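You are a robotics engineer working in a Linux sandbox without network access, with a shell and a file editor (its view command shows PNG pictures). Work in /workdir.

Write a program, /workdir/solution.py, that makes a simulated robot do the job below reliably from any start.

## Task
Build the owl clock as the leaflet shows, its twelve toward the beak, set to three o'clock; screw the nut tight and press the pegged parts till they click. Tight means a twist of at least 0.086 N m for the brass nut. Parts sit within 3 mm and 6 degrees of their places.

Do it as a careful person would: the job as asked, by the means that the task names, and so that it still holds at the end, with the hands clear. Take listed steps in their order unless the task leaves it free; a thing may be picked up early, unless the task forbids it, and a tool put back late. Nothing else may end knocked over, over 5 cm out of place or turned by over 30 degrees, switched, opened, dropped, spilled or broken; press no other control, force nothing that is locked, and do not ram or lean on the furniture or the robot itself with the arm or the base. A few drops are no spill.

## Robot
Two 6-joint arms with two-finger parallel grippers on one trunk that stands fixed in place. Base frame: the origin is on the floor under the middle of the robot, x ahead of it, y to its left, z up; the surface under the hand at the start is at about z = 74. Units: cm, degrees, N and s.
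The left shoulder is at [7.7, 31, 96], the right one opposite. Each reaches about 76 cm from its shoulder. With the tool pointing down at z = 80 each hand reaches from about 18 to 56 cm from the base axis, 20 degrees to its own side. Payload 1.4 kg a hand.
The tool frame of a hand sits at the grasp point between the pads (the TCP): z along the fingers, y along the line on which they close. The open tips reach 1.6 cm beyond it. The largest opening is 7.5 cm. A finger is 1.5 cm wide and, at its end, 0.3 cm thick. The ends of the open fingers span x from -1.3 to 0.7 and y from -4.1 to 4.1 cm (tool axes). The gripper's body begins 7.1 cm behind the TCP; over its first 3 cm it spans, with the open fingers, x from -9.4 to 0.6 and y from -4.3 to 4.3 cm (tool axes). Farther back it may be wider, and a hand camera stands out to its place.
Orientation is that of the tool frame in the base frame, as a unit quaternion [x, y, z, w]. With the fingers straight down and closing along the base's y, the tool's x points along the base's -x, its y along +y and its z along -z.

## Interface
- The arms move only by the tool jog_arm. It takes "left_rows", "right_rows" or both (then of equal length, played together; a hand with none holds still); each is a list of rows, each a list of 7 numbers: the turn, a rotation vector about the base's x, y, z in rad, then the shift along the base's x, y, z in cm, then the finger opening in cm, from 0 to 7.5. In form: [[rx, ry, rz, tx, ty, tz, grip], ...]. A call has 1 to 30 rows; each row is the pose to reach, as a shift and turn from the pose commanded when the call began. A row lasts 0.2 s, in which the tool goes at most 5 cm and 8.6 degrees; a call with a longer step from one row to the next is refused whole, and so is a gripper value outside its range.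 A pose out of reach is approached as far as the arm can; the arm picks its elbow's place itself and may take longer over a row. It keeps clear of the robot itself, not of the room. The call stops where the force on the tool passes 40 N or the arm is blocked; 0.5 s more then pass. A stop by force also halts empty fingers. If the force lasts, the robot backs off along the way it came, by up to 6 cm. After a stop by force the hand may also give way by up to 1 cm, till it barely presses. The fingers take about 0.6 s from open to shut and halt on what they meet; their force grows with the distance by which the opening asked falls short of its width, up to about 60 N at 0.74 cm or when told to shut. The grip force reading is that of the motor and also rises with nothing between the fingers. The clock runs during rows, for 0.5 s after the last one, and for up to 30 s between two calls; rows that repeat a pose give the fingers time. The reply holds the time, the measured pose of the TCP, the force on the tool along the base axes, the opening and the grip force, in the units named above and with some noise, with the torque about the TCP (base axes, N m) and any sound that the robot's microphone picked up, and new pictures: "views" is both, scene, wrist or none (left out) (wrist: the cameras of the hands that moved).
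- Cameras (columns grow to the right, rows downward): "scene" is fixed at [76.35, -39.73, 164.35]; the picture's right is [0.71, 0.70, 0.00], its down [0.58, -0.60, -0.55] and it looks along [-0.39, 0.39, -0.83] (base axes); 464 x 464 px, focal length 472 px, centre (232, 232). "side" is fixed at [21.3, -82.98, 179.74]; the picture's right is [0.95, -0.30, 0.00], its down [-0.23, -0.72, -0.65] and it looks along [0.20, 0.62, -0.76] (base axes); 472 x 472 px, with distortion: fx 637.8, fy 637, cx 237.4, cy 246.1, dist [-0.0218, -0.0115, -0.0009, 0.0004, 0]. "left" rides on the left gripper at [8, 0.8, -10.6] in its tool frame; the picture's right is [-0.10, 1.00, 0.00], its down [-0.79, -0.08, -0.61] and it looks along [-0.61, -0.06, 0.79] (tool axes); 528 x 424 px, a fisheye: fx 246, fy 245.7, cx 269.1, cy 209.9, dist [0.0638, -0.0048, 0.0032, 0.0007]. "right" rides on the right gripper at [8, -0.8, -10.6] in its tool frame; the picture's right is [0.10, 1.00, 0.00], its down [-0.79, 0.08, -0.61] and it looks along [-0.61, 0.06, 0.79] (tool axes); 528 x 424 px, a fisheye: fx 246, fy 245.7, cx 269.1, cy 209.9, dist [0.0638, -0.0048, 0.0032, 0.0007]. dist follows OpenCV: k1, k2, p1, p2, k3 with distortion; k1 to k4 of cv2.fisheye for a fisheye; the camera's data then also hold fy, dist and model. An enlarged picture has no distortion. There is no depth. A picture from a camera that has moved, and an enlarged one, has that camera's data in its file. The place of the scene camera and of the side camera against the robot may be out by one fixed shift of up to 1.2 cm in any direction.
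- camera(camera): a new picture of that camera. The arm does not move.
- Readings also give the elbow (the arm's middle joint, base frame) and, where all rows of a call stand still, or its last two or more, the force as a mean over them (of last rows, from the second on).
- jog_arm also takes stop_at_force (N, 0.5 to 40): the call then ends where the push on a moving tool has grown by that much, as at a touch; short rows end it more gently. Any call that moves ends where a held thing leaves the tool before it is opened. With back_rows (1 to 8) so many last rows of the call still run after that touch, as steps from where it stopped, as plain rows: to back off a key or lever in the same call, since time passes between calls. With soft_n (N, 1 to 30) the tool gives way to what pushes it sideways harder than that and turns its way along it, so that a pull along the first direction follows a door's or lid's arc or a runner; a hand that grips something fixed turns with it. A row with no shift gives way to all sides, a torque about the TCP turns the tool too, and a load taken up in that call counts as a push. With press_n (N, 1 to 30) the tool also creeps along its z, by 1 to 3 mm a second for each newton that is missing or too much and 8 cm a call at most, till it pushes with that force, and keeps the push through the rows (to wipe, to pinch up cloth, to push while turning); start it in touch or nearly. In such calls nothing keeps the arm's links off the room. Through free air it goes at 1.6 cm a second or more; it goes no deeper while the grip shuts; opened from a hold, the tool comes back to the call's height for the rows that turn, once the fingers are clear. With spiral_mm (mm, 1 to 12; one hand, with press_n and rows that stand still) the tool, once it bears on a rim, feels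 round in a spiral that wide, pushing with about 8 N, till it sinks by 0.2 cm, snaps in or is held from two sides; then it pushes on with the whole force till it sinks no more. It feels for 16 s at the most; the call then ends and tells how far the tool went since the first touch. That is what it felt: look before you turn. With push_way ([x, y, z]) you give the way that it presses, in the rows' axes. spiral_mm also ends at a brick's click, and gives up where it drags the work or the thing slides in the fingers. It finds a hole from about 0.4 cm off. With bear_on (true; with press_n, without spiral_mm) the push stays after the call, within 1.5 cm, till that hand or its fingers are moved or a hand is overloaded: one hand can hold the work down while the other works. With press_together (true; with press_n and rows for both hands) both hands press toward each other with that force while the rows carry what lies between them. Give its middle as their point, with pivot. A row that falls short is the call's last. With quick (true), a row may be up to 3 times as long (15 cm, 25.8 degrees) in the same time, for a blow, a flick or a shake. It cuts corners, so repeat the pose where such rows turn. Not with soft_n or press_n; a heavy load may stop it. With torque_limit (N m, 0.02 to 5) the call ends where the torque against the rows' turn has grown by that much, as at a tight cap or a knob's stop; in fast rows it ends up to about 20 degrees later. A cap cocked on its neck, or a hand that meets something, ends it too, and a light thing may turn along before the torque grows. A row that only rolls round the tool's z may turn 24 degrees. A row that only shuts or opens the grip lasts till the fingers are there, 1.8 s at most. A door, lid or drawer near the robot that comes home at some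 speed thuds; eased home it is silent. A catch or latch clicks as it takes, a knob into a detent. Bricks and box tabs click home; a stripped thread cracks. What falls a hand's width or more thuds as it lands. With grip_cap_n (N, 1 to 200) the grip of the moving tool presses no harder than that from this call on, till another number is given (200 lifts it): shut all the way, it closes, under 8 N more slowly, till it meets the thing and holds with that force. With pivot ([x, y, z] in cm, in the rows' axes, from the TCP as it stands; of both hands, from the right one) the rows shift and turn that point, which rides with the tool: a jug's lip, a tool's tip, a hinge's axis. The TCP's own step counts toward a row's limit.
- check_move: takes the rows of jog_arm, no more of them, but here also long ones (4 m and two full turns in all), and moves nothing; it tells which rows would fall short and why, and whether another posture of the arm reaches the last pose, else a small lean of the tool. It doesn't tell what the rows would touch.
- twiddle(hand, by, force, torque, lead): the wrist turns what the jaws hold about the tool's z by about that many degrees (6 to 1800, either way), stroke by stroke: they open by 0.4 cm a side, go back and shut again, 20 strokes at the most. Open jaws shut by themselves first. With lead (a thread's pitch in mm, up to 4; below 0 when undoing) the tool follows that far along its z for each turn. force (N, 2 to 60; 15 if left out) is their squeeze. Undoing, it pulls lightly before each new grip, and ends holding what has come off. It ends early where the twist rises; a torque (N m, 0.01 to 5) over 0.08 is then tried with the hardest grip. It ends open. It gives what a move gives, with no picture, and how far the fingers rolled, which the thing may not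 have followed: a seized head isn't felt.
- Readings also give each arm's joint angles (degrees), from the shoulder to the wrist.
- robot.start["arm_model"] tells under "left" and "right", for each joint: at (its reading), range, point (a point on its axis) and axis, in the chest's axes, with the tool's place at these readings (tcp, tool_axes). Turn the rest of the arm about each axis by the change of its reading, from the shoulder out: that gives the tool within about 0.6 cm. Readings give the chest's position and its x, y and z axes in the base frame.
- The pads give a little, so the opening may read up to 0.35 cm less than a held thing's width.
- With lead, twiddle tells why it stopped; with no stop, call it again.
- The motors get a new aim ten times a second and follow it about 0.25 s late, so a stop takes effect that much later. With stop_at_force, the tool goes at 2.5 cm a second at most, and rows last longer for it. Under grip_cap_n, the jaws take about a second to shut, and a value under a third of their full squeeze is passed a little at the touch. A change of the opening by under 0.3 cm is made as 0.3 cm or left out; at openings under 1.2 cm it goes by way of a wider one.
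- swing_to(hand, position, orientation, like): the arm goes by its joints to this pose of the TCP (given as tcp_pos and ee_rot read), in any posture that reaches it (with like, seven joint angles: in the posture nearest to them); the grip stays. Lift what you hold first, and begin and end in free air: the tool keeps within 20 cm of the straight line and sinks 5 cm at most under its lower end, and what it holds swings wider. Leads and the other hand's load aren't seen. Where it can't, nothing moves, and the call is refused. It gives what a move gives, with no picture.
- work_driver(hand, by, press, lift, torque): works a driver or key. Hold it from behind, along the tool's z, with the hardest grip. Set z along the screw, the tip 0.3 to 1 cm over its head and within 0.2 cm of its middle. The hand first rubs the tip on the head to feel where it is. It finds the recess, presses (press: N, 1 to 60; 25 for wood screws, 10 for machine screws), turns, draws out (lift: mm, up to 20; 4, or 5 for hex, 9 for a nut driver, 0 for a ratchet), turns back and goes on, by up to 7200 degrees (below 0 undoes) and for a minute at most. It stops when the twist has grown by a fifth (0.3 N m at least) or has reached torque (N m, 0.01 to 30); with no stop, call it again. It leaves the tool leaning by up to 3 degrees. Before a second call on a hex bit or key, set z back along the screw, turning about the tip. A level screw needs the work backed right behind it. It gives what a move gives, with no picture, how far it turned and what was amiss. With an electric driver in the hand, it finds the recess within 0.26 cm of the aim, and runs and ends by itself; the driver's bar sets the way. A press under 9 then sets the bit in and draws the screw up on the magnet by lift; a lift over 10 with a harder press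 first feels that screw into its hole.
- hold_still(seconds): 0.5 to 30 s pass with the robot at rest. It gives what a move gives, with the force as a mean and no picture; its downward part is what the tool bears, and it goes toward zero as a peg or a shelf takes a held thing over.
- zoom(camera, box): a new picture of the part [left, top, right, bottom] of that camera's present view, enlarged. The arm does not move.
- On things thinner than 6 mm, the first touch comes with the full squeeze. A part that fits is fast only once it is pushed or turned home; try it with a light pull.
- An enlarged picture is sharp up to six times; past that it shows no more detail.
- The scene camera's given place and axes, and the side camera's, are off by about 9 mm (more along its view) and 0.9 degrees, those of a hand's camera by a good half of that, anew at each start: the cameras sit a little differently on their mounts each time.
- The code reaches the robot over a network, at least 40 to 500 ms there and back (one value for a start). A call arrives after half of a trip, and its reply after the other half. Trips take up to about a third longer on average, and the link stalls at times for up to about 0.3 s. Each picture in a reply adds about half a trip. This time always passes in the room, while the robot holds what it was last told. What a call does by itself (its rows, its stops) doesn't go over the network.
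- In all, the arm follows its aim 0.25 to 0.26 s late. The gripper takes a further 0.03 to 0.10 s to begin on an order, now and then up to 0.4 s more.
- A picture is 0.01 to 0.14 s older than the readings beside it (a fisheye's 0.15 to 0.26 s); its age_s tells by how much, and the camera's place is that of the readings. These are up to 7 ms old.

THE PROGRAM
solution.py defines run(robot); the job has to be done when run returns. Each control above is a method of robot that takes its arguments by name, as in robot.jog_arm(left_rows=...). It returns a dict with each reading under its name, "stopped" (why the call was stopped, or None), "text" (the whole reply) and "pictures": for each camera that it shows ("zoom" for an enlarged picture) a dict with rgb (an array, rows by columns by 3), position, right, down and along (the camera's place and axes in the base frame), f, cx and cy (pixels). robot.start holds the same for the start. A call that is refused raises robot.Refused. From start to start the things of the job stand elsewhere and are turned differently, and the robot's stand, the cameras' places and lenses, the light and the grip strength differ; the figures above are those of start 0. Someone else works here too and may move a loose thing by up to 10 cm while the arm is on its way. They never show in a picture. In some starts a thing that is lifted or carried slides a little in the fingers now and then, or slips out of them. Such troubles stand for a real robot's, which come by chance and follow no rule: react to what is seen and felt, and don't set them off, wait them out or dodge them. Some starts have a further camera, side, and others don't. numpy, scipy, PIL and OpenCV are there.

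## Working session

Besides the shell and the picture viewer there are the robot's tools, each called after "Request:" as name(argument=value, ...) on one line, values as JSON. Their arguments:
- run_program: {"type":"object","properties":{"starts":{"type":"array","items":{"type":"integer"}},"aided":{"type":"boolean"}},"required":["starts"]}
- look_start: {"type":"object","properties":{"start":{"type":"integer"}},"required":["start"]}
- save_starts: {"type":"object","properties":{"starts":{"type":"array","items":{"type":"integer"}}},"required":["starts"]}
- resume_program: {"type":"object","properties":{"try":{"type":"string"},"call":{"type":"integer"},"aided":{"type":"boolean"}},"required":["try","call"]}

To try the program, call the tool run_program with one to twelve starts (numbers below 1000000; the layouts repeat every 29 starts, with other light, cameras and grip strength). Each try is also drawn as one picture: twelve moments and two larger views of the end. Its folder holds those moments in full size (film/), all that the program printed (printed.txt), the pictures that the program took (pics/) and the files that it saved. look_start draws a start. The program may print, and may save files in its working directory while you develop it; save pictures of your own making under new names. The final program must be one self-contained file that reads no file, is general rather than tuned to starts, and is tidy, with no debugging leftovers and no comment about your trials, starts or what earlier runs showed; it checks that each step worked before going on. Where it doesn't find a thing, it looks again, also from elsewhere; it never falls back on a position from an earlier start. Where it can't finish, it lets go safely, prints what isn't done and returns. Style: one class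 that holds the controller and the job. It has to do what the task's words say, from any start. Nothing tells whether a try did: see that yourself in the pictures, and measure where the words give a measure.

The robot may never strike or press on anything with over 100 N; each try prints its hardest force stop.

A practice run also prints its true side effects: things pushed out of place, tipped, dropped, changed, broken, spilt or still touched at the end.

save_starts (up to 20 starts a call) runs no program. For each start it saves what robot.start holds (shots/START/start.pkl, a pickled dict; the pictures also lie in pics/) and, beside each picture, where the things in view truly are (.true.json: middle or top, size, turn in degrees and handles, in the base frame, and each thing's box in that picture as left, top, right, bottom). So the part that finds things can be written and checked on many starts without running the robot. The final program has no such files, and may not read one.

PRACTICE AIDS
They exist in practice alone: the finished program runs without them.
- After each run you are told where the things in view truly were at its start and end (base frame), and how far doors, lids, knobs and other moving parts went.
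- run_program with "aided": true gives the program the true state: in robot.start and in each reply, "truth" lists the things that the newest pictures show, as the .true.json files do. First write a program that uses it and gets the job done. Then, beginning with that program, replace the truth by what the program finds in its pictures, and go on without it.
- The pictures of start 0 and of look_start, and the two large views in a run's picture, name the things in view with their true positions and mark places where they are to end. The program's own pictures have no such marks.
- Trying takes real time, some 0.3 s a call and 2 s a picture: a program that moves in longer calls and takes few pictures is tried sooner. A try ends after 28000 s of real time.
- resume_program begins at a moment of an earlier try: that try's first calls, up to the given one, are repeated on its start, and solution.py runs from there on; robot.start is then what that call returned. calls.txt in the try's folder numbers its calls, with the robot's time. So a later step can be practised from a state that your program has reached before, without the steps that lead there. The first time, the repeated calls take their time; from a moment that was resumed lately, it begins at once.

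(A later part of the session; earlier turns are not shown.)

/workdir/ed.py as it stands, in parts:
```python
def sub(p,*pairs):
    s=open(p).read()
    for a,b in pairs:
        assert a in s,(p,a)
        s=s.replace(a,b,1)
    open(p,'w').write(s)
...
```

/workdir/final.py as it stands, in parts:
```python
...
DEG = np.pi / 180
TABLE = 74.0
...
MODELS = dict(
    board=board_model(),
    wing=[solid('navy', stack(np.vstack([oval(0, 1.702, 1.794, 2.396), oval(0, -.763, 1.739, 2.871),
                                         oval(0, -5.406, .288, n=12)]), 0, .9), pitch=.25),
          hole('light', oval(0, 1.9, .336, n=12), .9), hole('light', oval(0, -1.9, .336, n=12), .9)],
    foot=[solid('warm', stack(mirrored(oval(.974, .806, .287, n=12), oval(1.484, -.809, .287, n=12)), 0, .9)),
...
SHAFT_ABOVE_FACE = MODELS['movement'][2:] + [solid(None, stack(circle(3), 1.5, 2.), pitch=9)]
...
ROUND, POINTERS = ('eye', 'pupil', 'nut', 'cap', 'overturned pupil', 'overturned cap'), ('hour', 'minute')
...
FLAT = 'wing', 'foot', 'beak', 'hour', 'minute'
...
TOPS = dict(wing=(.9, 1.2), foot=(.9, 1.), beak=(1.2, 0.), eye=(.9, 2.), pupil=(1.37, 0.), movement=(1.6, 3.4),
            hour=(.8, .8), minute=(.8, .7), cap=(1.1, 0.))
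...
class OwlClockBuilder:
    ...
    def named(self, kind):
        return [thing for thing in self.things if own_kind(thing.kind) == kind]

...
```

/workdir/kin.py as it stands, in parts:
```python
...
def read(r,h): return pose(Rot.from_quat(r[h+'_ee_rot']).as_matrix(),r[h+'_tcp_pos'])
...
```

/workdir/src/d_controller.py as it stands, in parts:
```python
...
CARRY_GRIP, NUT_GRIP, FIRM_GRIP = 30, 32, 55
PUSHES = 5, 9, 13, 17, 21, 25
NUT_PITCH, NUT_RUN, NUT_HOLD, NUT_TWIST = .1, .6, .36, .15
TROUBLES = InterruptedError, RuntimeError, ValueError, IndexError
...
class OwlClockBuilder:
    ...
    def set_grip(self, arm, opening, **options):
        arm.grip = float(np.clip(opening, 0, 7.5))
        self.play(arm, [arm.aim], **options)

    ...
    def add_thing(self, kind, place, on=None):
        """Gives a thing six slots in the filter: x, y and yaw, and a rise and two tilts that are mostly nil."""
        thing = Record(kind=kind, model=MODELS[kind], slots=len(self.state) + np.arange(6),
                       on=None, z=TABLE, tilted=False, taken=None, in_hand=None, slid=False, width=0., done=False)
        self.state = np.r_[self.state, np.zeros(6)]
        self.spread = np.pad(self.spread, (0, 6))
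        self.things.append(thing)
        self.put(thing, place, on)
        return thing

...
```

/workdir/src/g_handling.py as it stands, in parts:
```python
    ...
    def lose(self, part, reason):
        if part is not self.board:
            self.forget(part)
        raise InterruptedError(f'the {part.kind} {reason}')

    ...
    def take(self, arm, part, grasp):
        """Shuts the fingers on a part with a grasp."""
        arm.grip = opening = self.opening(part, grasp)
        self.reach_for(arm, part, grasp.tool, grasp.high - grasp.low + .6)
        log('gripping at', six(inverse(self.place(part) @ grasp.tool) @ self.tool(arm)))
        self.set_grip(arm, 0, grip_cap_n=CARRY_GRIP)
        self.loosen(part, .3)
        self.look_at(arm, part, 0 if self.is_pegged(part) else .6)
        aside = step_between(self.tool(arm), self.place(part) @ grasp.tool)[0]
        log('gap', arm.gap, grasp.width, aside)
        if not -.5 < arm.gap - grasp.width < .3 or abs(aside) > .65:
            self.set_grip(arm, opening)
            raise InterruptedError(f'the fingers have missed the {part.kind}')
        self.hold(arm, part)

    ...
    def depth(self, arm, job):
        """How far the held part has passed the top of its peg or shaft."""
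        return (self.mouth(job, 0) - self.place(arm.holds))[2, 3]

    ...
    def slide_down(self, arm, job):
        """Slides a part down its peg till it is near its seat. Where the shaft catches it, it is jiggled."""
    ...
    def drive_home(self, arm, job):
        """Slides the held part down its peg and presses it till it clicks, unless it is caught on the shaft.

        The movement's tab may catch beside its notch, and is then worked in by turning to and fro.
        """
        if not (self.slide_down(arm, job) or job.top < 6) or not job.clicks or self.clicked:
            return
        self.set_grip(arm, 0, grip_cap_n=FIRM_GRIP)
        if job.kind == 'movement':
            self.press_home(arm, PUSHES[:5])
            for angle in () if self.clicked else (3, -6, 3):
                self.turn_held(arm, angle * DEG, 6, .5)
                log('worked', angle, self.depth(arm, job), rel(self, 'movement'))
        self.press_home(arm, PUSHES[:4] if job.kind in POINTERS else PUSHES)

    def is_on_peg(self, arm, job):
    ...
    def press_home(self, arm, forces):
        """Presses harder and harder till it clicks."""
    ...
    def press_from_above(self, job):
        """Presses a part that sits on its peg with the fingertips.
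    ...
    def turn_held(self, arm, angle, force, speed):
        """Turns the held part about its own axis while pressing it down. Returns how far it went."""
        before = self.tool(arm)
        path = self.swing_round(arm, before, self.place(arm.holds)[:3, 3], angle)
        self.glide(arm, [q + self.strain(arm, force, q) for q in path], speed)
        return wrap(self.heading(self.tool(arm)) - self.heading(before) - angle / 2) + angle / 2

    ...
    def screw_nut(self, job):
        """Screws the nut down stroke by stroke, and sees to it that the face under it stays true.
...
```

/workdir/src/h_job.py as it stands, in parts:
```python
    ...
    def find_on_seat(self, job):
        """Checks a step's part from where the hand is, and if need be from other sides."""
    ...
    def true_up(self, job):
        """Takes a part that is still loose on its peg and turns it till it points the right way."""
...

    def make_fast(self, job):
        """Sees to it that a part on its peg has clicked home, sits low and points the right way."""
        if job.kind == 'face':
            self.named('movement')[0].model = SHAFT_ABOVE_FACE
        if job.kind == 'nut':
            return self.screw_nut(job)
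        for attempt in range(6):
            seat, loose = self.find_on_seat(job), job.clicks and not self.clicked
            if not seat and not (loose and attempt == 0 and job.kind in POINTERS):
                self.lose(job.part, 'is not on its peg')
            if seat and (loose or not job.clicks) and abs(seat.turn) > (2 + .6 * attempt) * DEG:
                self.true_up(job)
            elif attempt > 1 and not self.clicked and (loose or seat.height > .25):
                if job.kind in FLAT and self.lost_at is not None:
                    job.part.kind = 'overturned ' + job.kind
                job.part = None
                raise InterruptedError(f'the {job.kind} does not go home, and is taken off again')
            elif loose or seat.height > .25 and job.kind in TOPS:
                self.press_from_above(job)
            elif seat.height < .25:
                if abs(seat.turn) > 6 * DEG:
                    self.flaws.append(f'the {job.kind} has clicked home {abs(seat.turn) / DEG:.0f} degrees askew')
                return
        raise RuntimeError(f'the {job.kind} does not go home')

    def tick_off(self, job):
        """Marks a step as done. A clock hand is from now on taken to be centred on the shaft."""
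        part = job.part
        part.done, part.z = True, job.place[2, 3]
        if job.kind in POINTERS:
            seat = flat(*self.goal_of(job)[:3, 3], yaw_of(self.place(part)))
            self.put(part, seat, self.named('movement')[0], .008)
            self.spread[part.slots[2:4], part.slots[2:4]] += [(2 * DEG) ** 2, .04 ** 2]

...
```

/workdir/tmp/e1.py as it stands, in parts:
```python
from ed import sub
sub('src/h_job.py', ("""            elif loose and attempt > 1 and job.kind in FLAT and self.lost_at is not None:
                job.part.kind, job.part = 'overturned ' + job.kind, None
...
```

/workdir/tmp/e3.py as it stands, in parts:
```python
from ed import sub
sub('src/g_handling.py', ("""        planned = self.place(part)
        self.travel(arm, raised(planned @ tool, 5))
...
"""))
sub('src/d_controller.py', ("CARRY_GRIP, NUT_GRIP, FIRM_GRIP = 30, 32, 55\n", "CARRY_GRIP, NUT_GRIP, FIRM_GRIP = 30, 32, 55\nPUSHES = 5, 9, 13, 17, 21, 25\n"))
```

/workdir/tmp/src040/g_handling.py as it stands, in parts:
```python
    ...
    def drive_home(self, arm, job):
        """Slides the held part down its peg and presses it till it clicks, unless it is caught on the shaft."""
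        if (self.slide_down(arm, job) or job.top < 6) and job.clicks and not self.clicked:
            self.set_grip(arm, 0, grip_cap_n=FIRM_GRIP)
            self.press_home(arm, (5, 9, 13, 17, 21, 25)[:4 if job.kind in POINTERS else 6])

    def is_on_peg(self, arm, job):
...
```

View /workdir/tmp/m.png

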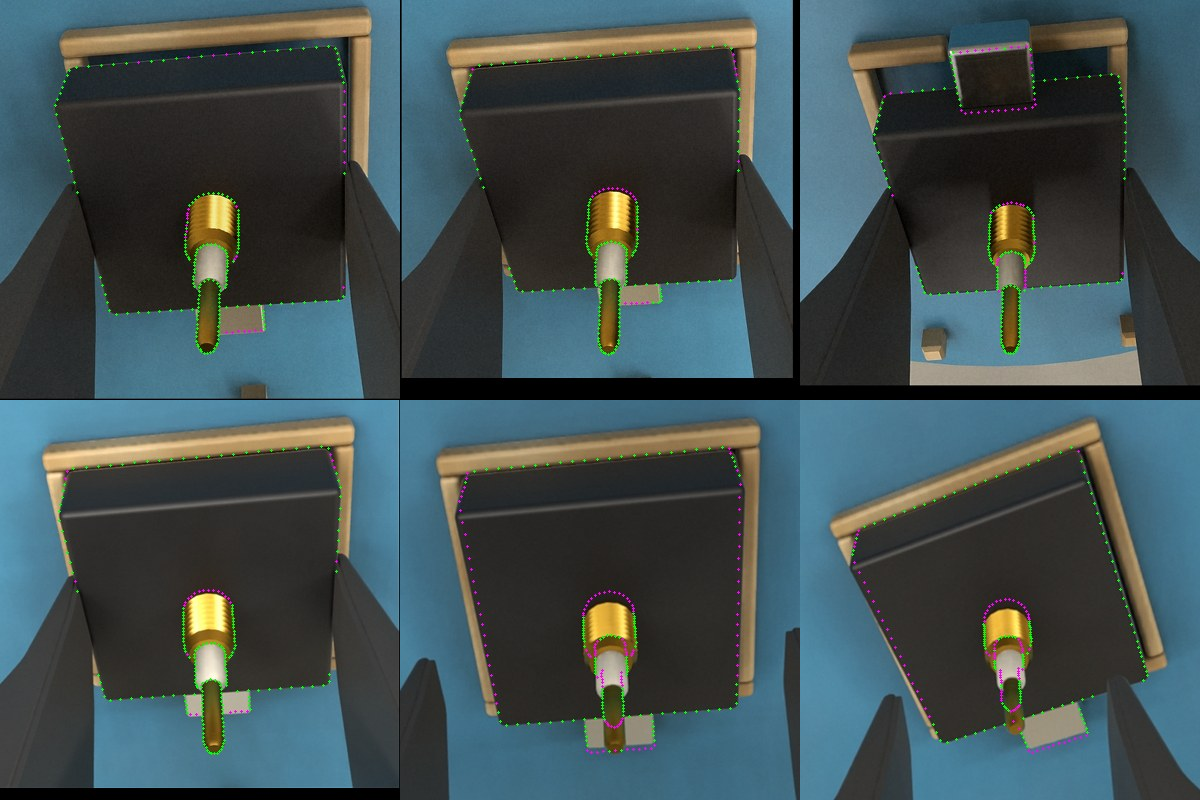

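```bash
cd /workdir; cat > tmp/e4.py <<'EOF'
from ed import sub, between
sub('src/g_handling.py', ("""        \"\"\"Slides the held part down its peg and presses it till it clicks, unless it is caught on the shaft.

        The movement's tab may catch beside its notch, and is then worked in by turning to and fro.
        \"\"\"
        if not (self.slide_down(arm, job) or job.top < 6) or not job.clicks or self.clicked:
            return
        self.set_grip(arm, 0, grip_cap_n=FIRM_GRIP)
        if job.kind == 'movement':
            self.press_home(arm, PUSHES[:5])
            for angle in () if self.clicked else (3, -6, 3):
                self.turn_held(arm, angle * DEG, 6, .5)
                log('worked', angle, self.depth(arm, job), rel(self, 'movement'))
        self.press_home(arm, PUSHES[:4] if job.kind in POINTERS else PUSHES)
""", """        \"\"\"Slides the held part down its peg and presses it till it clicks, unless it is caught on the shaft.\"\"\"
        if (self.slide_down(arm, job) or job.top < 6) and job.clicks and not self.clicked:
            self.set_grip(arm, 0, grip_cap_n=FIRM_GRIP)
            self.press_home(arm, (5, 9, 13, 17, 21, 25)[:4 if job.kind in POINTERS else 6])
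"""), ("""        self.set_grip(arm, 0, grip_cap_n=CARRY_GRIP)
""", """        self.set_grip(arm, 0, grip_cap_n=FIRM_GRIP if part.kind == 'movement' else CARRY_GRIP)
"""))
sub('src/d_controller.py', ("PUSHES = 5, 9, 13, 17, 21, 25\n", ""),
("""        thing = Record(kind=kind, model=MODELS[kind], slots=len(self.state) + np.arange(6),
                       on=None, z=TABLE, tilted=False, taken=None, in_hand=None, slid=False, width=0., done=False)
""", """        thing = Record(kind=kind, model=MODELS[kind], slots=len(self.state) + np.arange(6), on=None, z=TABLE,
                       tilted=False, strayed=self.lost_at is not None, done=False,
                       taken=None, in_hand=None, slid=False, width=0.)
"""))
s=open('src/h_job.py').read()
a=s.index("    def make_fast(self, job):"); b=s.index("    def tick_off(self, job):")
s=s[:a]+'''    def make_fast(self, job):
        """Sees to it that a part on its peg has clicked home, sits low and points the right way.

        One that sits low and does not click under hard presses has gone home unheard, unless it is
        the movement, which may be wedged, or a flat part that has fallen and may be upside down.
        """
        if job.kind == 'face':
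            self.named('movement')[0].model = SHAFT_ABOVE_FACE
        if job.kind == 'nut':
            return self.screw_nut(job)
        part, presses = job.part, 2 if job.kind in TOPS else 0
        for attempt in range(9):
            seat, loose = self.find_on_seat(job), job.clicks and not self.clicked
            if not seat and not (loose and attempt == 0 and job.kind in POINTERS):
                self.lose(part, 'is not on its peg')
            high, suspect = not seat or seat.height > .25, job.kind in FLAT and part.strayed
            if seat and not self.clicked and abs(seat.turn) > min(2 + .8 * attempt, 5.5) * DEG:
                self.true_up(job)
            elif (loose or high) and presses:
                presses -= 1
                self.press_from_above(job)
            elif not self.clicked and (high or suspect or job.kind == 'movement'):
                part.kind, job.part = 'overturned ' * suspect + job.kind, None
                raise InterruptedError(f'the {job.kind} does not go home, and is taken off again')
            else:
                doubts = {'was not heard to click': loose, 'sits high': high, 'is askew': abs(seat.turn) > 6 * DEG}
                self.flaws += [f'the {job.kind} {doubt}' for doubt, true in doubts.items() if true]
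                return
        raise RuntimeError(f'the {job.kind} cannot be turned true')

'''+s[b:]
open('src/h_job.py','w').write(s)
EOF
PYTHONPATH=. python tmp/e4.py; python build.py; grep -n "clicked" src/*.py | cut -c1-150
```

```text
unused globals []
lines 2333 long []
src/d_controller.py:47:        self.clicked = False
src/d_controller.py:131:        self.clicked |= any(line.startswith('heard') and ('snap' in line or 'click' in line)
src/g_handling.py:246:                if least < self.depth(arm, job) < job.sunk + .08 and not self.clicked:
src/g_handling.py:249:            if self.depth(arm, job) > job.sunk or self.clicked:
src/g_handling.py:262:            if self.clicked or -way_left()[2] < job.stop:
src/g_handling.py:273:        if (self.slide_down(arm, job) or job.top < 6) and job.clicks and not self.clicked:
src/g_handling.py:278:        """Whether a part that has not clicked, and may have slid in the fingers, sits well down on its peg."""
src/g_handling.py:289:            if self.clicked:
src/h_job.py:28:        self.clicked = False
src/h_job.py:32:            if not self.clicked:
src/h_job.py:36:        if not (self.clicked or self.is_on_peg(plan.arm, job)):
src/h_job.py:76:        """Sees to it that a part on its peg has clicked home, sits low and points the right way.
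src/h_job.py:87:            seat, loose = self.find_on_seat(job), job.clicks and not self.clicked
src/h_job.py:91:            if seat and not self.clicked and abs(seat.turn) > min(2 + .8 * attempt, 5.5) * DEG:
src/h_job.py:96:            elif not self.clicked and (high or suspect or job.kind == 'movement'):
```

```bash
cd /workdir && ls && python build.py && wc -l final.py devsol.py && cp devsol.py solution.py && head -30 devsol.py
```

```text
__pycache__
build.py
dev.py
devdrop.py
devfall.py
devflip.py
devjam.py
devsol.py
dips.py
ds.py
ed.py
exp.py
final.py
hov.py
kin.py
lay.py
lg.py
log.txt
m1.py
m10.py
m11.py
m12.py
m13.py
m14.py
m15.py
m2.py
m3.py
m4.py
m5.py
m6.py
m7.py
m8.py
m9.py
mont.py
pc.py
pics
runs
same.py
shapes.py
shots
solution.py
src
start0
t1.py
t10.py
t11.py
t12.py
t13.py
t14.py
t15.py
t16.py
t17.py
t18.py
t19.py
t2.py
t20.py
t21.py
t22.py
t23.py
t24.py
t25.py
t26.py
t27.py
t28.py
t3.py
t4.py
t5.py
t5b.py
t6.py
t7.py
t8.py
t9.py
t9b.py
t9c.py
tmp
vis.py
unused globals []
lines 2333 long []
  2333 final.py
     5 devsol.py
  2338 total
import sys
sys.path.insert(0,'/workdir')
from dev import *
def run(robot):
    j=OwlClockBuilder(tap(robot));instrument(j);j.build();final(j)
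```

Request:
run_program(starts=[87,88,89,90,92,93,94,99], aided=true)

```text
start 87: the program ran to its end; ended at 1515 s after 797 calls; force stops 0; side effects: none; picture: runs/044_start87/film.png
truly, at the start (base frame, cm): owl board middle [42.3, 11.5, 75.4], turned -82.0 degrees; clock face middle [35.6, 58.2, 74.7], turned -36.0 degrees; eye disc middle [43.1, -7.9, 74.4], turned 108.0 degrees; eye disc middle [34.0, -17.5, 74.4], turned -165.0 degrees; clock movement middle [32.5, 40.9, 76.6], turned -1.0 degrees; brass nut middle [41.3, 44.9, 74.4], turned 159.0 degrees; hour hand middle [64.0, 26.0, 74.4], turned -113.0 degrees; minute hand middle [41.4, 31.7, 74.4], turned 53.0 degrees; centre cap middle [53.8, 44.8, 74.5], turned -7.0 degrees; owl wing middle [54.6, -8.1, 74.4], turned -112.0 degrees; owl pupil middle [64.0, -11.4, 74.7], turned 104.0 degrees; owl foot middle [60.0, -19.7, 74.5], turned 34.0 degrees; owl wing middle [46.9, -17.6, 74.4], turned -60.0 degrees; owl pupil middle [63.0, 5.2, 74.7], turned -121.0 degrees; owl foot middle [53.1, -27.2, 74.5], turned -144.0 degrees; owl beak middle [38.1, -36.2, 74.6], turned 2.0 degrees
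truly, at the end (base frame, cm): owl board middle [41.9, 16.7, 75.4], turned -84.0 degrees; clock face middle [38.0, 16.2, 77.5], turned -85.0 degrees; eye disc middle [49.7, 13.8, 75.7], turned 170.0 degrees; eye disc middle [49.0, 21.0, 75.7], turned 168.0 degrees; clock movement middle [38.6, 16.4, 77.8], turned -84.0 degrees; brass nut middle [37.9, 16.3, 77.6], turned -136.0 degrees; hour hand middle [38.1, 14.9, 78.5], turned -83.0 degrees; minute hand middle [40.0, 16.5, 79.4], turned -84.0 degrees; centre cap middle [37.9, 16.3, 80.4], turned -30.0 degrees; owl wing middle [37.0, 25.0, 75.7], turned -85.0 degrees; owl pupil middle [49.0, 21.0, 76.8], turned 156.0 degrees; owl foot middle [29.2, 18.9, 75.7], turned -84.0 degrees; owl wing middle [38.7, 7.5, 75.7], turned -85.0 degrees; owl pupil middle [49.7, 13.8, 76.8], turned -85.0 degrees; owl foot middle [29.8, 12.1, 75.7], turned -85.0 degrees; owl beak middle [45.7, 17.0, 75.8], turned -85.0 degrees
[795] The owl clock is built.
[797] END {'wing': [[1.2, -1.0], [1.2, -1.0]], 'foot': [[1.2, 0.0], [1.2, -1.0]], 'beak': [[1.2, -1.0]], 'eye': [[1.2, -106.0], [1.2, -108.0]], 'pupil': [[2.1, -120.0], [2.1, -1.0]], 'movement': [[1.2, 0.0]], 'face': [[2.8, -1.0]], 'nut': [[3.2, -52.0]], 'hour': [[4.1, -89.0]], 'minute': [[5.0, 0.0]], 'cap': [[5.8, 54.0]]}

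start 88: the program ran to its end; ended at 1676 s after 850 calls; force stops 0; side effects: none; picture: runs/044_start88/film.png
truly, at the start (base frame, cm): owl board middle [53.4, 12.1, 75.4], turned -84.0 degrees; clock face middle [53.0, 42.1, 74.7], turned -84.0 degrees; eye disc middle [66.6, -9.4, 74.4], turned 117.0 degrees; eye disc middle [49.1, -7.2, 74.4], turned -80.0 degrees; clock movement middle [41.2, 49.8, 76.6], turned 17.0 degrees; brass nut middle [38.2, 37.0, 74.4], turned -80.0 degrees; hour hand middle [50.1, 56.3, 74.4], turned 164.0 degrees; minute hand middle [70.0, 33.4, 74.4], turned 103.0 degrees; centre cap middle [30.7, 43.0, 74.5], turned 28.0 degrees; owl wing middle [39.3, -15.0, 74.4], turned 170.0 degrees; owl pupil middle [47.8, -17.6, 74.7], turned 21.0 degrees; owl foot middle [48.8, -35.2, 74.5], turned 152.0 degrees; owl wing middle [37.3, -31.6, 74.4], turned -86.0 degrees; owl pupil middle [32.3, -17.6, 74.7], turned 38.0 degrees; owl foot middle [57.3, -6.5, 74.5], turned -89.0 degrees; owl beak middle [54.4, -28.7, 74.6], turned 134.0 degrees
truly, at the end (base frame, cm): owl board middle [53.7, 12.0, 75.4], turned -84.0 degrees; clock face middle [49.7, 11.6, 77.5], turned -84.0 degrees; eye disc middle [60.7, 16.4, 75.7], turned 163.0 degrees; eye disc middle [61.5, 9.2, 75.7], turned -109.0 degrees; clock movement middle [50.4, 11.6, 77.8], turned -84.0 degrees; brass nut middle [49.7, 11.5, 77.6], turned -11.0 degrees; hour hand middle [49.9, 10.2, 78.5], turned -84.0 degrees; minute hand middle [51.8, 11.8, 79.4], turned -84.0 degrees; centre cap middle [49.7, 11.5, 80.4], turned -100.0 degrees; owl wing middle [48.7, 20.3, 75.7], turned -84.0 degrees; owl pupil middle [60.8, 16.4, 76.8], turned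 70.0 degrees; owl foot middle [41.7, 7.2, 75.7], turned -84.0 degrees; owl wing middle [50.6, 2.8, 75.7], turned -84.0 degrees; owl pupil middle [61.6, 9.2, 76.8], turned 119.0 degrees; owl foot middle [41.0, 14.0, 75.7], turned -84.0 degrees; owl beak middle [57.5, 12.4, 75.8], turned -84.0 degrees
[112] Setback: the wing has not gone onto its peg.
[848] The owl clock is built.
[850] END {'wing': [[1.2, 0.0], [1.2, 0.0]], 'foot': [[1.2, 0.0], [1.2, 0.0]], 'beak': [[1.2, 0.0]], 'eye': [[1.2, -113.0], [1.2, -25.0]], 'pupil': [[2.1, 154.0], [2.1, -157.0]], 'movement': [[1.2, 0.0]], 'face': [[2.8, 0.0]], 'nut': [[3.2, 73.0]], 'hour': [[4.1, -90.0]], 'minute': [[5.0, 0.0]], 'cap': [[5.8, -16.0]]}

start 89: the program ran to its end; ended at 1722 s after 857 calls; force stops 0; side effects: none; picture: runs/044_start89/film.png
truly, at the start (base frame, cm): owl board middle [44.6, 10.7, 75.4], turned -90.0 degrees; clock face middle [46.5, 35.2, 74.7], turned -169.0 degrees; eye disc middle [53.2, -16.5, 74.4], turned 174.0 degrees; eye disc middle [46.2, -40.2, 74.4], turned -65.0 degrees; clock movement middle [33.9, 38.2, 76.6], turned 6.0 degrees; brass nut middle [54.5, 57.1, 74.4], turned 178.0 degrees; hour hand middle [24.6, 33.9, 74.4], turned 145.0 degrees; minute hand middle [34.4, 50.6, 74.4], turned 57.0 degrees; centre cap middle [64.2, 32.6, 74.5], turned -149.0 degrees; owl wing middle [31.7, -9.6, 74.4], turned 10.0 degrees; owl pupil middle [39.1, -10.3, 74.7], turned 116.0 degrees; owl foot middle [25.6, -7.4, 74.5], turned -96.0 degrees; owl wing middle [45.0, -19.6, 74.4], turned 26.0 degrees; owl pupil middle [29.7, -18.5, 74.7], turned 135.0 degrees; owl foot middle [46.5, -30.8, 74.5], turned -92.0 degrees; owl beak middle [36.1, -23.9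, 74.6], turned 16.0 degrees
truly, at the end (base frame, cm): owl board middle [44.7, 10.6, 75.4], turned -90.0 degrees; clock face middle [40.8, 10.6, 77.5], turned -91.0 degrees; eye disc middle [52.2, 7.0, 75.7], turned 40.0 degrees; eye disc middle [52.2, 14.2, 75.7], turned 160.0 degrees; clock movement middle [41.4, 10.6, 77.8], turned -90.0 degrees; brass nut middle [40.7, 10.6, 77.6], turned 101.0 degrees; hour hand middle [40.7, 9.3, 78.5], turned -90.0 degrees; minute hand middle [42.8, 10.6, 79.4], turned -90.0 degrees; centre cap middle [40.7, 10.6, 80.4], turned 123.0 degrees; owl wing middle [40.6, 1.8, 75.7], turned -90.0 degrees; owl pupil middle [52.2, 7.0, 76.8], turned -79.0 degrees; owl foot middle [32.2, 14.0, 75.7], turned -90.0 degrees; owl wing middle [40.6, 19.4, 75.7], turned -90.0 degrees; owl pupil middle [52.2, 14.2, 76.8], turned 106.0 degrees; owl foot middle [32.2, 7.2, 75.7], turned -90.0 degrees; owl beak middle [48.5, 10.6, 75.8], turned -90.0 degrees
[473] Setback: the movement has left the fingers.
[855] The owl clock is built.
[857] END {'wing': [[1.2, 0.0], [1.2, 0.0]], 'foot': [[1.2, 0.0], [1.2, 0.0]], 'beak': [[1.2, 0.0]], 'eye': [[1.2, 130.0], [1.2, -110.0]], 'pupil': [[2.1, 11.0], [2.1, -164.0]], 'movement': [[1.2, 0.0]], 'face': [[2.8, -1.0]], 'nut': [[3.2, -169.0]], 'hour': [[4.1, -90.0]], 'minute': [[5.0, 0.0]], 'cap': [[5.8, -147.0]]}

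start 90: the program ran to its end; ended at 1473 s after 752 calls; force stops 0; side effects: none; picture: runs/044_start90/film.png
truly, at the start (base frame, cm): owl board middle [46.1, 14.0, 75.4], turned -93.0 degrees; clock face middle [55.1, 37.3, 74.7], turned -147.0 degrees; eye disc middle [38.5, -3.3, 74.4], turned 13.0 degrees; eye disc middle [47.4, -25.0, 74.4], turned 5.0 degrees; clock movement middle [30.4, 33.2, 76.6], turned 173.0 degrees; brass nut middle [43.5, 59.1, 74.4], turned 165.0 degrees; hour hand middle [30.2, 44.3, 74.4], turned -51.0 degrees; minute hand middle [40.3, 51.2, 74.4], turned -22.0 degrees; centre cap middle [35.7, 56.0, 74.5], turned -58.0 degrees; owl wing middle [53.7, -5.2, 74.4], turned -52.0 degrees; owl pupil middle [27.5, -3.7, 74.7], turned -138.0 degrees; owl foot middle [41.8, -18.2, 74.5], turned 15.0 degrees; owl wing middle [60.2, -27.9, 74.4], turned 49.0 degrees; owl pupil middle [34.9, -22.6, 74.7], turned 70.0 degrees; owl foot middle [47.7, -34.5, 74.5], turned -110.0 degrees; owl beak middle [27.8, 1.7, 74.6], turned -6.0 degrees
truly, at the end (base frame, cm): owl board middle [46.1, 14.0, 75.4], turned -93.0 degrees; clock face middle [42.1, 14.3, 77.5], turned -93.0 degrees; eye disc middle [53.4, 10.0, 75.7], turned 99.0 degrees; eye disc middle [53.8, 17.2, 75.7], turned -122.0 degrees; clock movement middle [42.8, 14.2, 77.8], turned -93.0 degrees; brass nut middle [42.1, 14.3, 77.6], turned 73.0 degrees; hour hand middle [42.1, 12.9, 78.5], turned -94.0 degrees; minute hand middle [44.2, 14.1, 79.4], turned -93.0 degrees; centre cap middle [42.1, 14.3, 80.4], turned -61.0 degrees; owl wing middle [42.6, 23.1, 75.7], turned -93.0 degrees; owl pupil middle [53.4, 10.0, 76.8], turned -170.0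 degrees; owl foot middle [33.9, 18.2, 75.7], turned -93.0 degrees; owl wing middle [41.5, 5.5, 75.7], turned -93.0 degrees; owl pupil middle [53.8, 17.2, 76.8], turned 142.0 degrees; owl foot middle [33.5, 11.4, 75.7], turned -94.0 degrees; owl beak middle [49.9, 13.8, 75.8], turned -94.0 degrees
[82] Setback: the wing is not where it was.
[750] The owl clock is built.
[752] END {'wing': [[1.2, 0.0], [1.2, 0.0]], 'foot': [[1.2, 0.0], [1.2, -1.0]], 'beak': [[1.2, -1.0]], 'eye': [[1.2, -168.0], [1.2, -29.0]], 'pupil': [[2.1, -77.0], [2.1, -125.0]], 'movement': [[1.2, 0.0]], 'face': [[2.8, 0.0]], 'nut': [[3.2, 166.0]], 'hour': [[4.1, -91.0]], 'minute': [[5.0, 0.0]], 'cap': [[5.8, 32.0]]}

start 92: the program ran to its end; ended at 1731 s after 868 calls; force stops 0; side effects: none; picture: runs/044_start92/film.png
truly, at the start (base frame, cm): owl board middle [43.2, 20.2, 75.4], turned -91.0 degrees; clock face middle [44.3, 42.8, 74.7], turned -74.0 degrees; eye disc middle [29.8, -11.9, 74.4], turned 67.0 degrees; eye disc middle [55.3, -7.3, 74.4], turned -86.0 degrees; clock movement middle [56.1, 64.8, 76.6], turned 111.0 degrees; brass nut middle [55.1, 48.3, 74.4], turned -47.0 degrees; hour hand middle [30.9, 62.0, 74.4], turned 72.0 degrees; minute hand middle [30.7, 38.1, 74.4], turned 125.0 degrees; centre cap middle [57.6, 43.0, 74.5], turned -112.0 degrees; owl wing middle [57.3, 1.1, 74.4], turned -104.0 degrees; owl pupil middle [38.9, 3.0, 74.7], turned -124.0 degrees; owl foot middle [41.0, -16.9, 74.5], turned -48.0 degrees; owl wing middle [66.2, -6.5, 74.4], turned 94.0 degrees; owl pupil middle [47.1, -7.4, 74.7], turned 140.0 degrees; owl foot middle [35.5, -28.2, 74.5], turned 114.0 degrees; owl beak middle [32.2, 0.0, 74.6], turned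 85.0 degrees
truly, at the end (base frame, cm): owl board middle [42.5, 23.0, 75.4], turned -91.0 degrees; clock face middle [38.6, 23.0, 77.5], turned -91.0 degrees; eye disc middle [50.0, 19.3, 75.7], turned 93.0 degrees; eye disc middle [50.1, 26.5, 75.7], turned 163.0 degrees; clock movement middle [39.2, 23.1, 77.8], turned -91.0 degrees; brass nut middle [38.5, 23.1, 77.6], turned 103.0 degrees; hour hand middle [38.5, 21.7, 78.5], turned -91.0 degrees; minute hand middle [40.6, 23.0, 79.4], turned -91.0 degrees; centre cap middle [38.5, 23.1, 80.4], turned 136.0 degrees; owl wing middle [38.3, 14.3, 75.7], turned -91.0 degrees; owl pupil middle [50.0, 19.3, 76.8], turned 145.0 degrees; owl foot middle [30.0, 19.8, 75.7], turned -90.0 degrees; owl wing middle [38.6, 31.9, 75.7], turned -91.0 degrees; owl pupil middle [50.1, 26.5, 76.8], turned -16.0 degrees; owl foot middle [30.2, 26.6, 75.7], turned -91.0 degrees; owl beak middle [46.3, 23.0, 75.8], turned -91.0 degrees
[866] The owl clock is built.
[868] END {'wing': [[1.2, 0.0], [1.2, 0.0]], 'foot': [[1.2, 1.0], [1.2, 0.0]], 'beak': [[1.2, 0.0]], 'eye': [[1.2, -176.0], [1.2, -106.0]], 'pupil': [[2.1, -124.0], [2.1, 75.0]], 'movement': [[1.2, 0.0]], 'face': [[2.8, 0.0]], 'nut': [[3.2, -166.0]], 'hour': [[4.1, -90.0]], 'minute': [[5.0, 0.0]], 'cap': [[5.8, -133.0]]}

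start 93: the program ran to its end; ended at 1744 s after 821 calls; force stops 0; side effects: none; picture: runs/044_start93/film.png
truly, at the start (base frame, cm): owl board middle [46.5, 8.4, 75.4], turned -84.0 degrees; clock face middle [54.6, 34.9, 74.7], turned -174.0 degrees; eye disc middle [37.2, -33.6, 74.4], turned -153.0 degrees; eye disc middle [50.5, -21.1, 74.4], turned 118.0 degrees; clock movement middle [41.1, 34.2, 76.6], turned 90.0 degrees; brass nut middle [36.2, 45.1, 74.4], turned -20.0 degrees; hour hand middle [49.1, 62.1, 74.4], turned 155.0 degrees; minute hand middle [39.7, 27.2, 74.4], turned -138.0 degrees; centre cap middle [54.2, 44.2, 74.5], turned -47.0 degrees; owl wing middle [49.8, -12.6, 74.4], turned -97.0 degrees; owl pupil middle [52.3, -31.1, 74.7], turned -90.0 degrees; owl foot middle [59.9, -11.8, 74.5], turned 91.0 degrees; owl wing middle [66.2, -23.2, 74.4], turned -180.0 degrees; owl pupil middle [65.2, -4.9, 74.7], turned -17.0 degrees; owl foot middle [36.6, -22.6, 74.5], turned -71.0 degrees; owl beak middle [38.2, -8.5, 74.6], turned 28.0 degrees
truly, at the end (base frame, cm): owl board middle [46.4, 8.3, 75.4], turned -84.0 degrees; clock face middle [42.5, 7.9, 77.5], turned -84.0 degrees; eye disc middle [53.6, 12.7, 75.7], turned 79.0 degrees; eye disc middle [54.3, 5.5, 75.7], turned 168.0 degrees; clock movement middle [43.2, 8.0, 77.8], turned -84.0 degrees; brass nut middle [42.5, 7.9, 77.6], turned 37.0 degrees; hour hand middle [42.6, 6.6, 78.5], turned -84.0 degrees; minute hand middle [44.6, 8.1, 79.4], turned -84.0 degrees; centre cap middle [42.5, 7.9, 80.4], turned -58.0 degrees; owl wing middle [43.3, -0.8, 75.7], turned -84.0 degrees; owl pupil middle [54.3, 5.5, 76.8], turned -39.0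 degrees; owl foot middle [33.8, 10.4, 75.7], turned -85.0 degrees; owl wing middle [41.5, 16.7, 75.7], turned -84.0 degrees; owl pupil middle [53.6, 12.7, 76.8], turned 168.0 degrees; owl foot middle [34.5, 3.7, 75.7], turned -84.0 degrees; owl beak middle [50.2, 8.7, 75.8], turned -84.0 degrees
[818] The owl clock is built.
[821] END {'wing': [[1.2, 0.0], [1.2, 0.0]], 'foot': [[1.2, -1.0], [1.2, 0.0]], 'beak': [[1.2, 0.0]], 'eye': [[1.2, 163.0], [1.2, -108.0]], 'pupil': [[2.1, 45.0], [2.1, -108.0]], 'movement': [[1.2, 0.0]], 'face': [[2.8, 0.0]], 'nut': [[3.2, 121.0]], 'hour': [[4.1, -90.0]], 'minute': [[5.0, 0.0]], 'cap': [[5.8, 26.0]]}

start 94: the program ran to its end; ended at 1958 s after 911 calls; force stops 0; side effects: none; picture: runs/044_start94/film.png
truly, at the start (base frame, cm): owl board middle [50.3, 19.3, 75.4], turned -88.0 degrees; clock face middle [55.3, 41.6, 74.7], turned -82.0 degrees; eye disc middle [55.7, -21.6, 74.4], turned 69.0 degrees; eye disc middle [60.9, -2.5, 74.4], turned 81.0 degrees; clock movement middle [42.3, 38.8, 76.6], turned -18.0 degrees; brass nut middle [67.1, 61.1, 74.4], turned -57.0 degrees; hour hand middle [52.3, 53.8, 74.4], turned 11.0 degrees; minute hand middle [68.9, 36.6, 74.4], turned -169.0 degrees; centre cap middle [68.2, 27.9, 74.5], turned 69.0 degrees; owl wing middle [47.1, 2.1, 74.4], turned 93.0 degrees; owl pupil middle [54.9, -2.9, 74.7], turned -10.0 degrees; owl foot middle [57.2, -11.3, 74.5], turned -21.0 degrees; owl wing middle [38.9, -21.9, 74.4], turned 122.0 degrees; owl pupil middle [47.8, -17.0, 74.7], turned -148.0 degrees; owl foot middle [31.6, -3.5, 74.5], turned -155.0 degrees; owl beak middle [46.2, -3.9, 74.6], turned -56.0 degrees
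truly, at the end (base frame, cm): owl board middle [50.3, 19.3, 75.4], turned -88.0 degrees; clock face middle [46.4, 19.1, 77.5], turned -87.0 degrees; eye disc middle [57.9, 15.9, 75.7], turned 58.0 degrees; eye disc middle [57.7, 23.1, 75.7], turned -118.0 degrees; clock movement middle [47.1, 19.2, 77.8], turned -88.0 degrees; brass nut middle [46.4, 19.1, 77.6], turned -132.0 degrees; hour hand middle [46.4, 17.8, 78.5], turned -88.0 degrees; minute hand middle [48.5, 19.2, 79.4], turned -88.0 degrees; centre cap middle [46.4, 19.1, 80.4], turned -14.0 degrees; owl wing middle [46.5, 10.3, 75.7], turned -88.0 degrees; owl pupil middle [57.8, 23.1, 76.8], turned 159.0 degrees; owl foot middle [37.8, 22.3, 75.7], turned -88.0 degrees; owl wing middle [46.0, 27.9, 75.7], turned -88.0 degrees; owl pupil middle [58.0, 15.9, 76.8], turned -87.0 degrees; owl foot middle [38.0, 15.5, 75.7], turned -88.0 degrees; owl beak middle [54.2, 19.4, 75.8], turned -88.0 degrees
[554] Setback: the face has left the fingers.
[909] The owl clock is built.
[911] END {'wing': [[1.2, 0.0], [1.2, 0.0]], 'foot': [[1.2, 0.0], [1.2, 0.0]], 'beak': [[1.2, 0.0]], 'eye': [[1.2, 146.0], [1.2, -30.0]], 'pupil': [[2.1, -113.0], [2.1, 1.0]], 'movement': [[1.2, 0.0]], 'face': [[2.8, 1.0]], 'nut': [[3.2, -44.0]], 'hour': [[4.1, -90.0]], 'minute': [[5.0, 0.0]], 'cap': [[5.8, 74.0]]}

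start 99: the program ran to its end; ended at 1950 s after 998 calls; force stops 0; side effects: none; picture: runs/044_start99/film.png
truly, at the start (base frame, cm): owl board middle [47.0, 5.1, 75.4], turned 1.0 degrees; clock face middle [52.2, 37.9, 74.7], turned -155.0 degrees; eye disc middle [69.0, -16.6, 74.4], turned -10.0 degrees; eye disc middle [64.1, -6.5, 74.4], turned -64.0 degrees; clock movement middle [37.2, 29.9, 76.6], turned 9.0 degrees; brass nut middle [32.2, 37.8, 74.4], turned 171.0 degrees; hour hand middle [39.2, 51.7, 74.4], turned -135.0 degrees; minute hand middle [30.4, 19.9, 74.4], turned -30.0 degrees; centre cap middle [37.6, 22.4, 74.5], turned 95.0 degrees; owl wing middle [37.2, -36.0, 74.4], turned 102.0 degrees; owl pupil middle [39.4, -27.9, 74.7], turned -76.0 degrees; owl foot middle [38.4, -22.3, 74.5], turned -60.0 degrees; owl wing middle [68.6, -32.9, 74.4], turned -145.0 degrees; owl pupil middle [34.0, -15.1, 74.7], turned 34.0 degrees; owl foot middle [48.2, -16.0, 74.5], turned -87.0 degrees; owl beak middle [47.9, -22.8, 74.6], turned 16.0 degrees
truly, at the end (base frame, cm): owl board middle [46.9, 5.1, 75.4], turned 1.0 degrees; clock face middle [46.9, 1.1, 77.5], turned 1.0 degrees; eye disc middle [43.1, 12.5, 75.7], turned -8.0 degrees; eye disc middle [50.3, 12.7, 75.7], turned -63.0 degrees; clock movement middle [46.9, 1.8, 77.8], turned 1.0 degrees; brass nut middle [47.0, 1.1, 77.6], turned -125.0 degrees; hour hand middle [48.3, 1.2, 78.5], turned 1.0 degrees; minute hand middle [46.9, 3.2, 79.4], turned 0.0 degrees; centre cap middle [47.0, 1.1, 80.4], turned -179.0 degrees; owl wing middle [55.8, 1.2, 75.7], turned 1.0 degrees; owl pupil middle [43.1, 12.5, 76.8], turned -73.0 degrees; owl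 foot middle [50.5, -7.3, 75.7], turned 1.0 degrees; owl wing middle [38.2, 0.8, 75.7], turned 1.0 degrees; owl pupil middle [50.3, 12.7, 76.8], turned 110.0 degrees; owl foot middle [43.7, -7.4, 75.7], turned 1.0 degrees; owl beak middle [46.8, 8.9, 75.8], turned 1.0 degrees
[151] Setback: the wing has left the fingers.
[157] Setback: the wing is not where it was.
[500] Setback: the fingers have missed the movement.
[589] Setback: the movement does not find its peg.
[827] Setback: the hour cannot be put in as it is held.
[996] The owl clock is built.
[998] END {'wing': [[1.2, 0.0], [1.2, 0.0]], 'foot': [[1.2, 0.0], [1.2, 0.0]], 'beak': [[1.2, 0.0]], 'eye': [[1.2, -9.0], [1.2, -64.0]], 'pupil': [[2.1, -74.0], [2.1, 109.0]], 'movement': [[1.2, 0.0]], 'face': [[2.8, 0.0]], 'nut': [[3.2, -126.0]], 'hour': [[4.1, -90.0]], 'minute': [[5.0, -1.0]], 'cap': [[5.8, 180.0]]}
```

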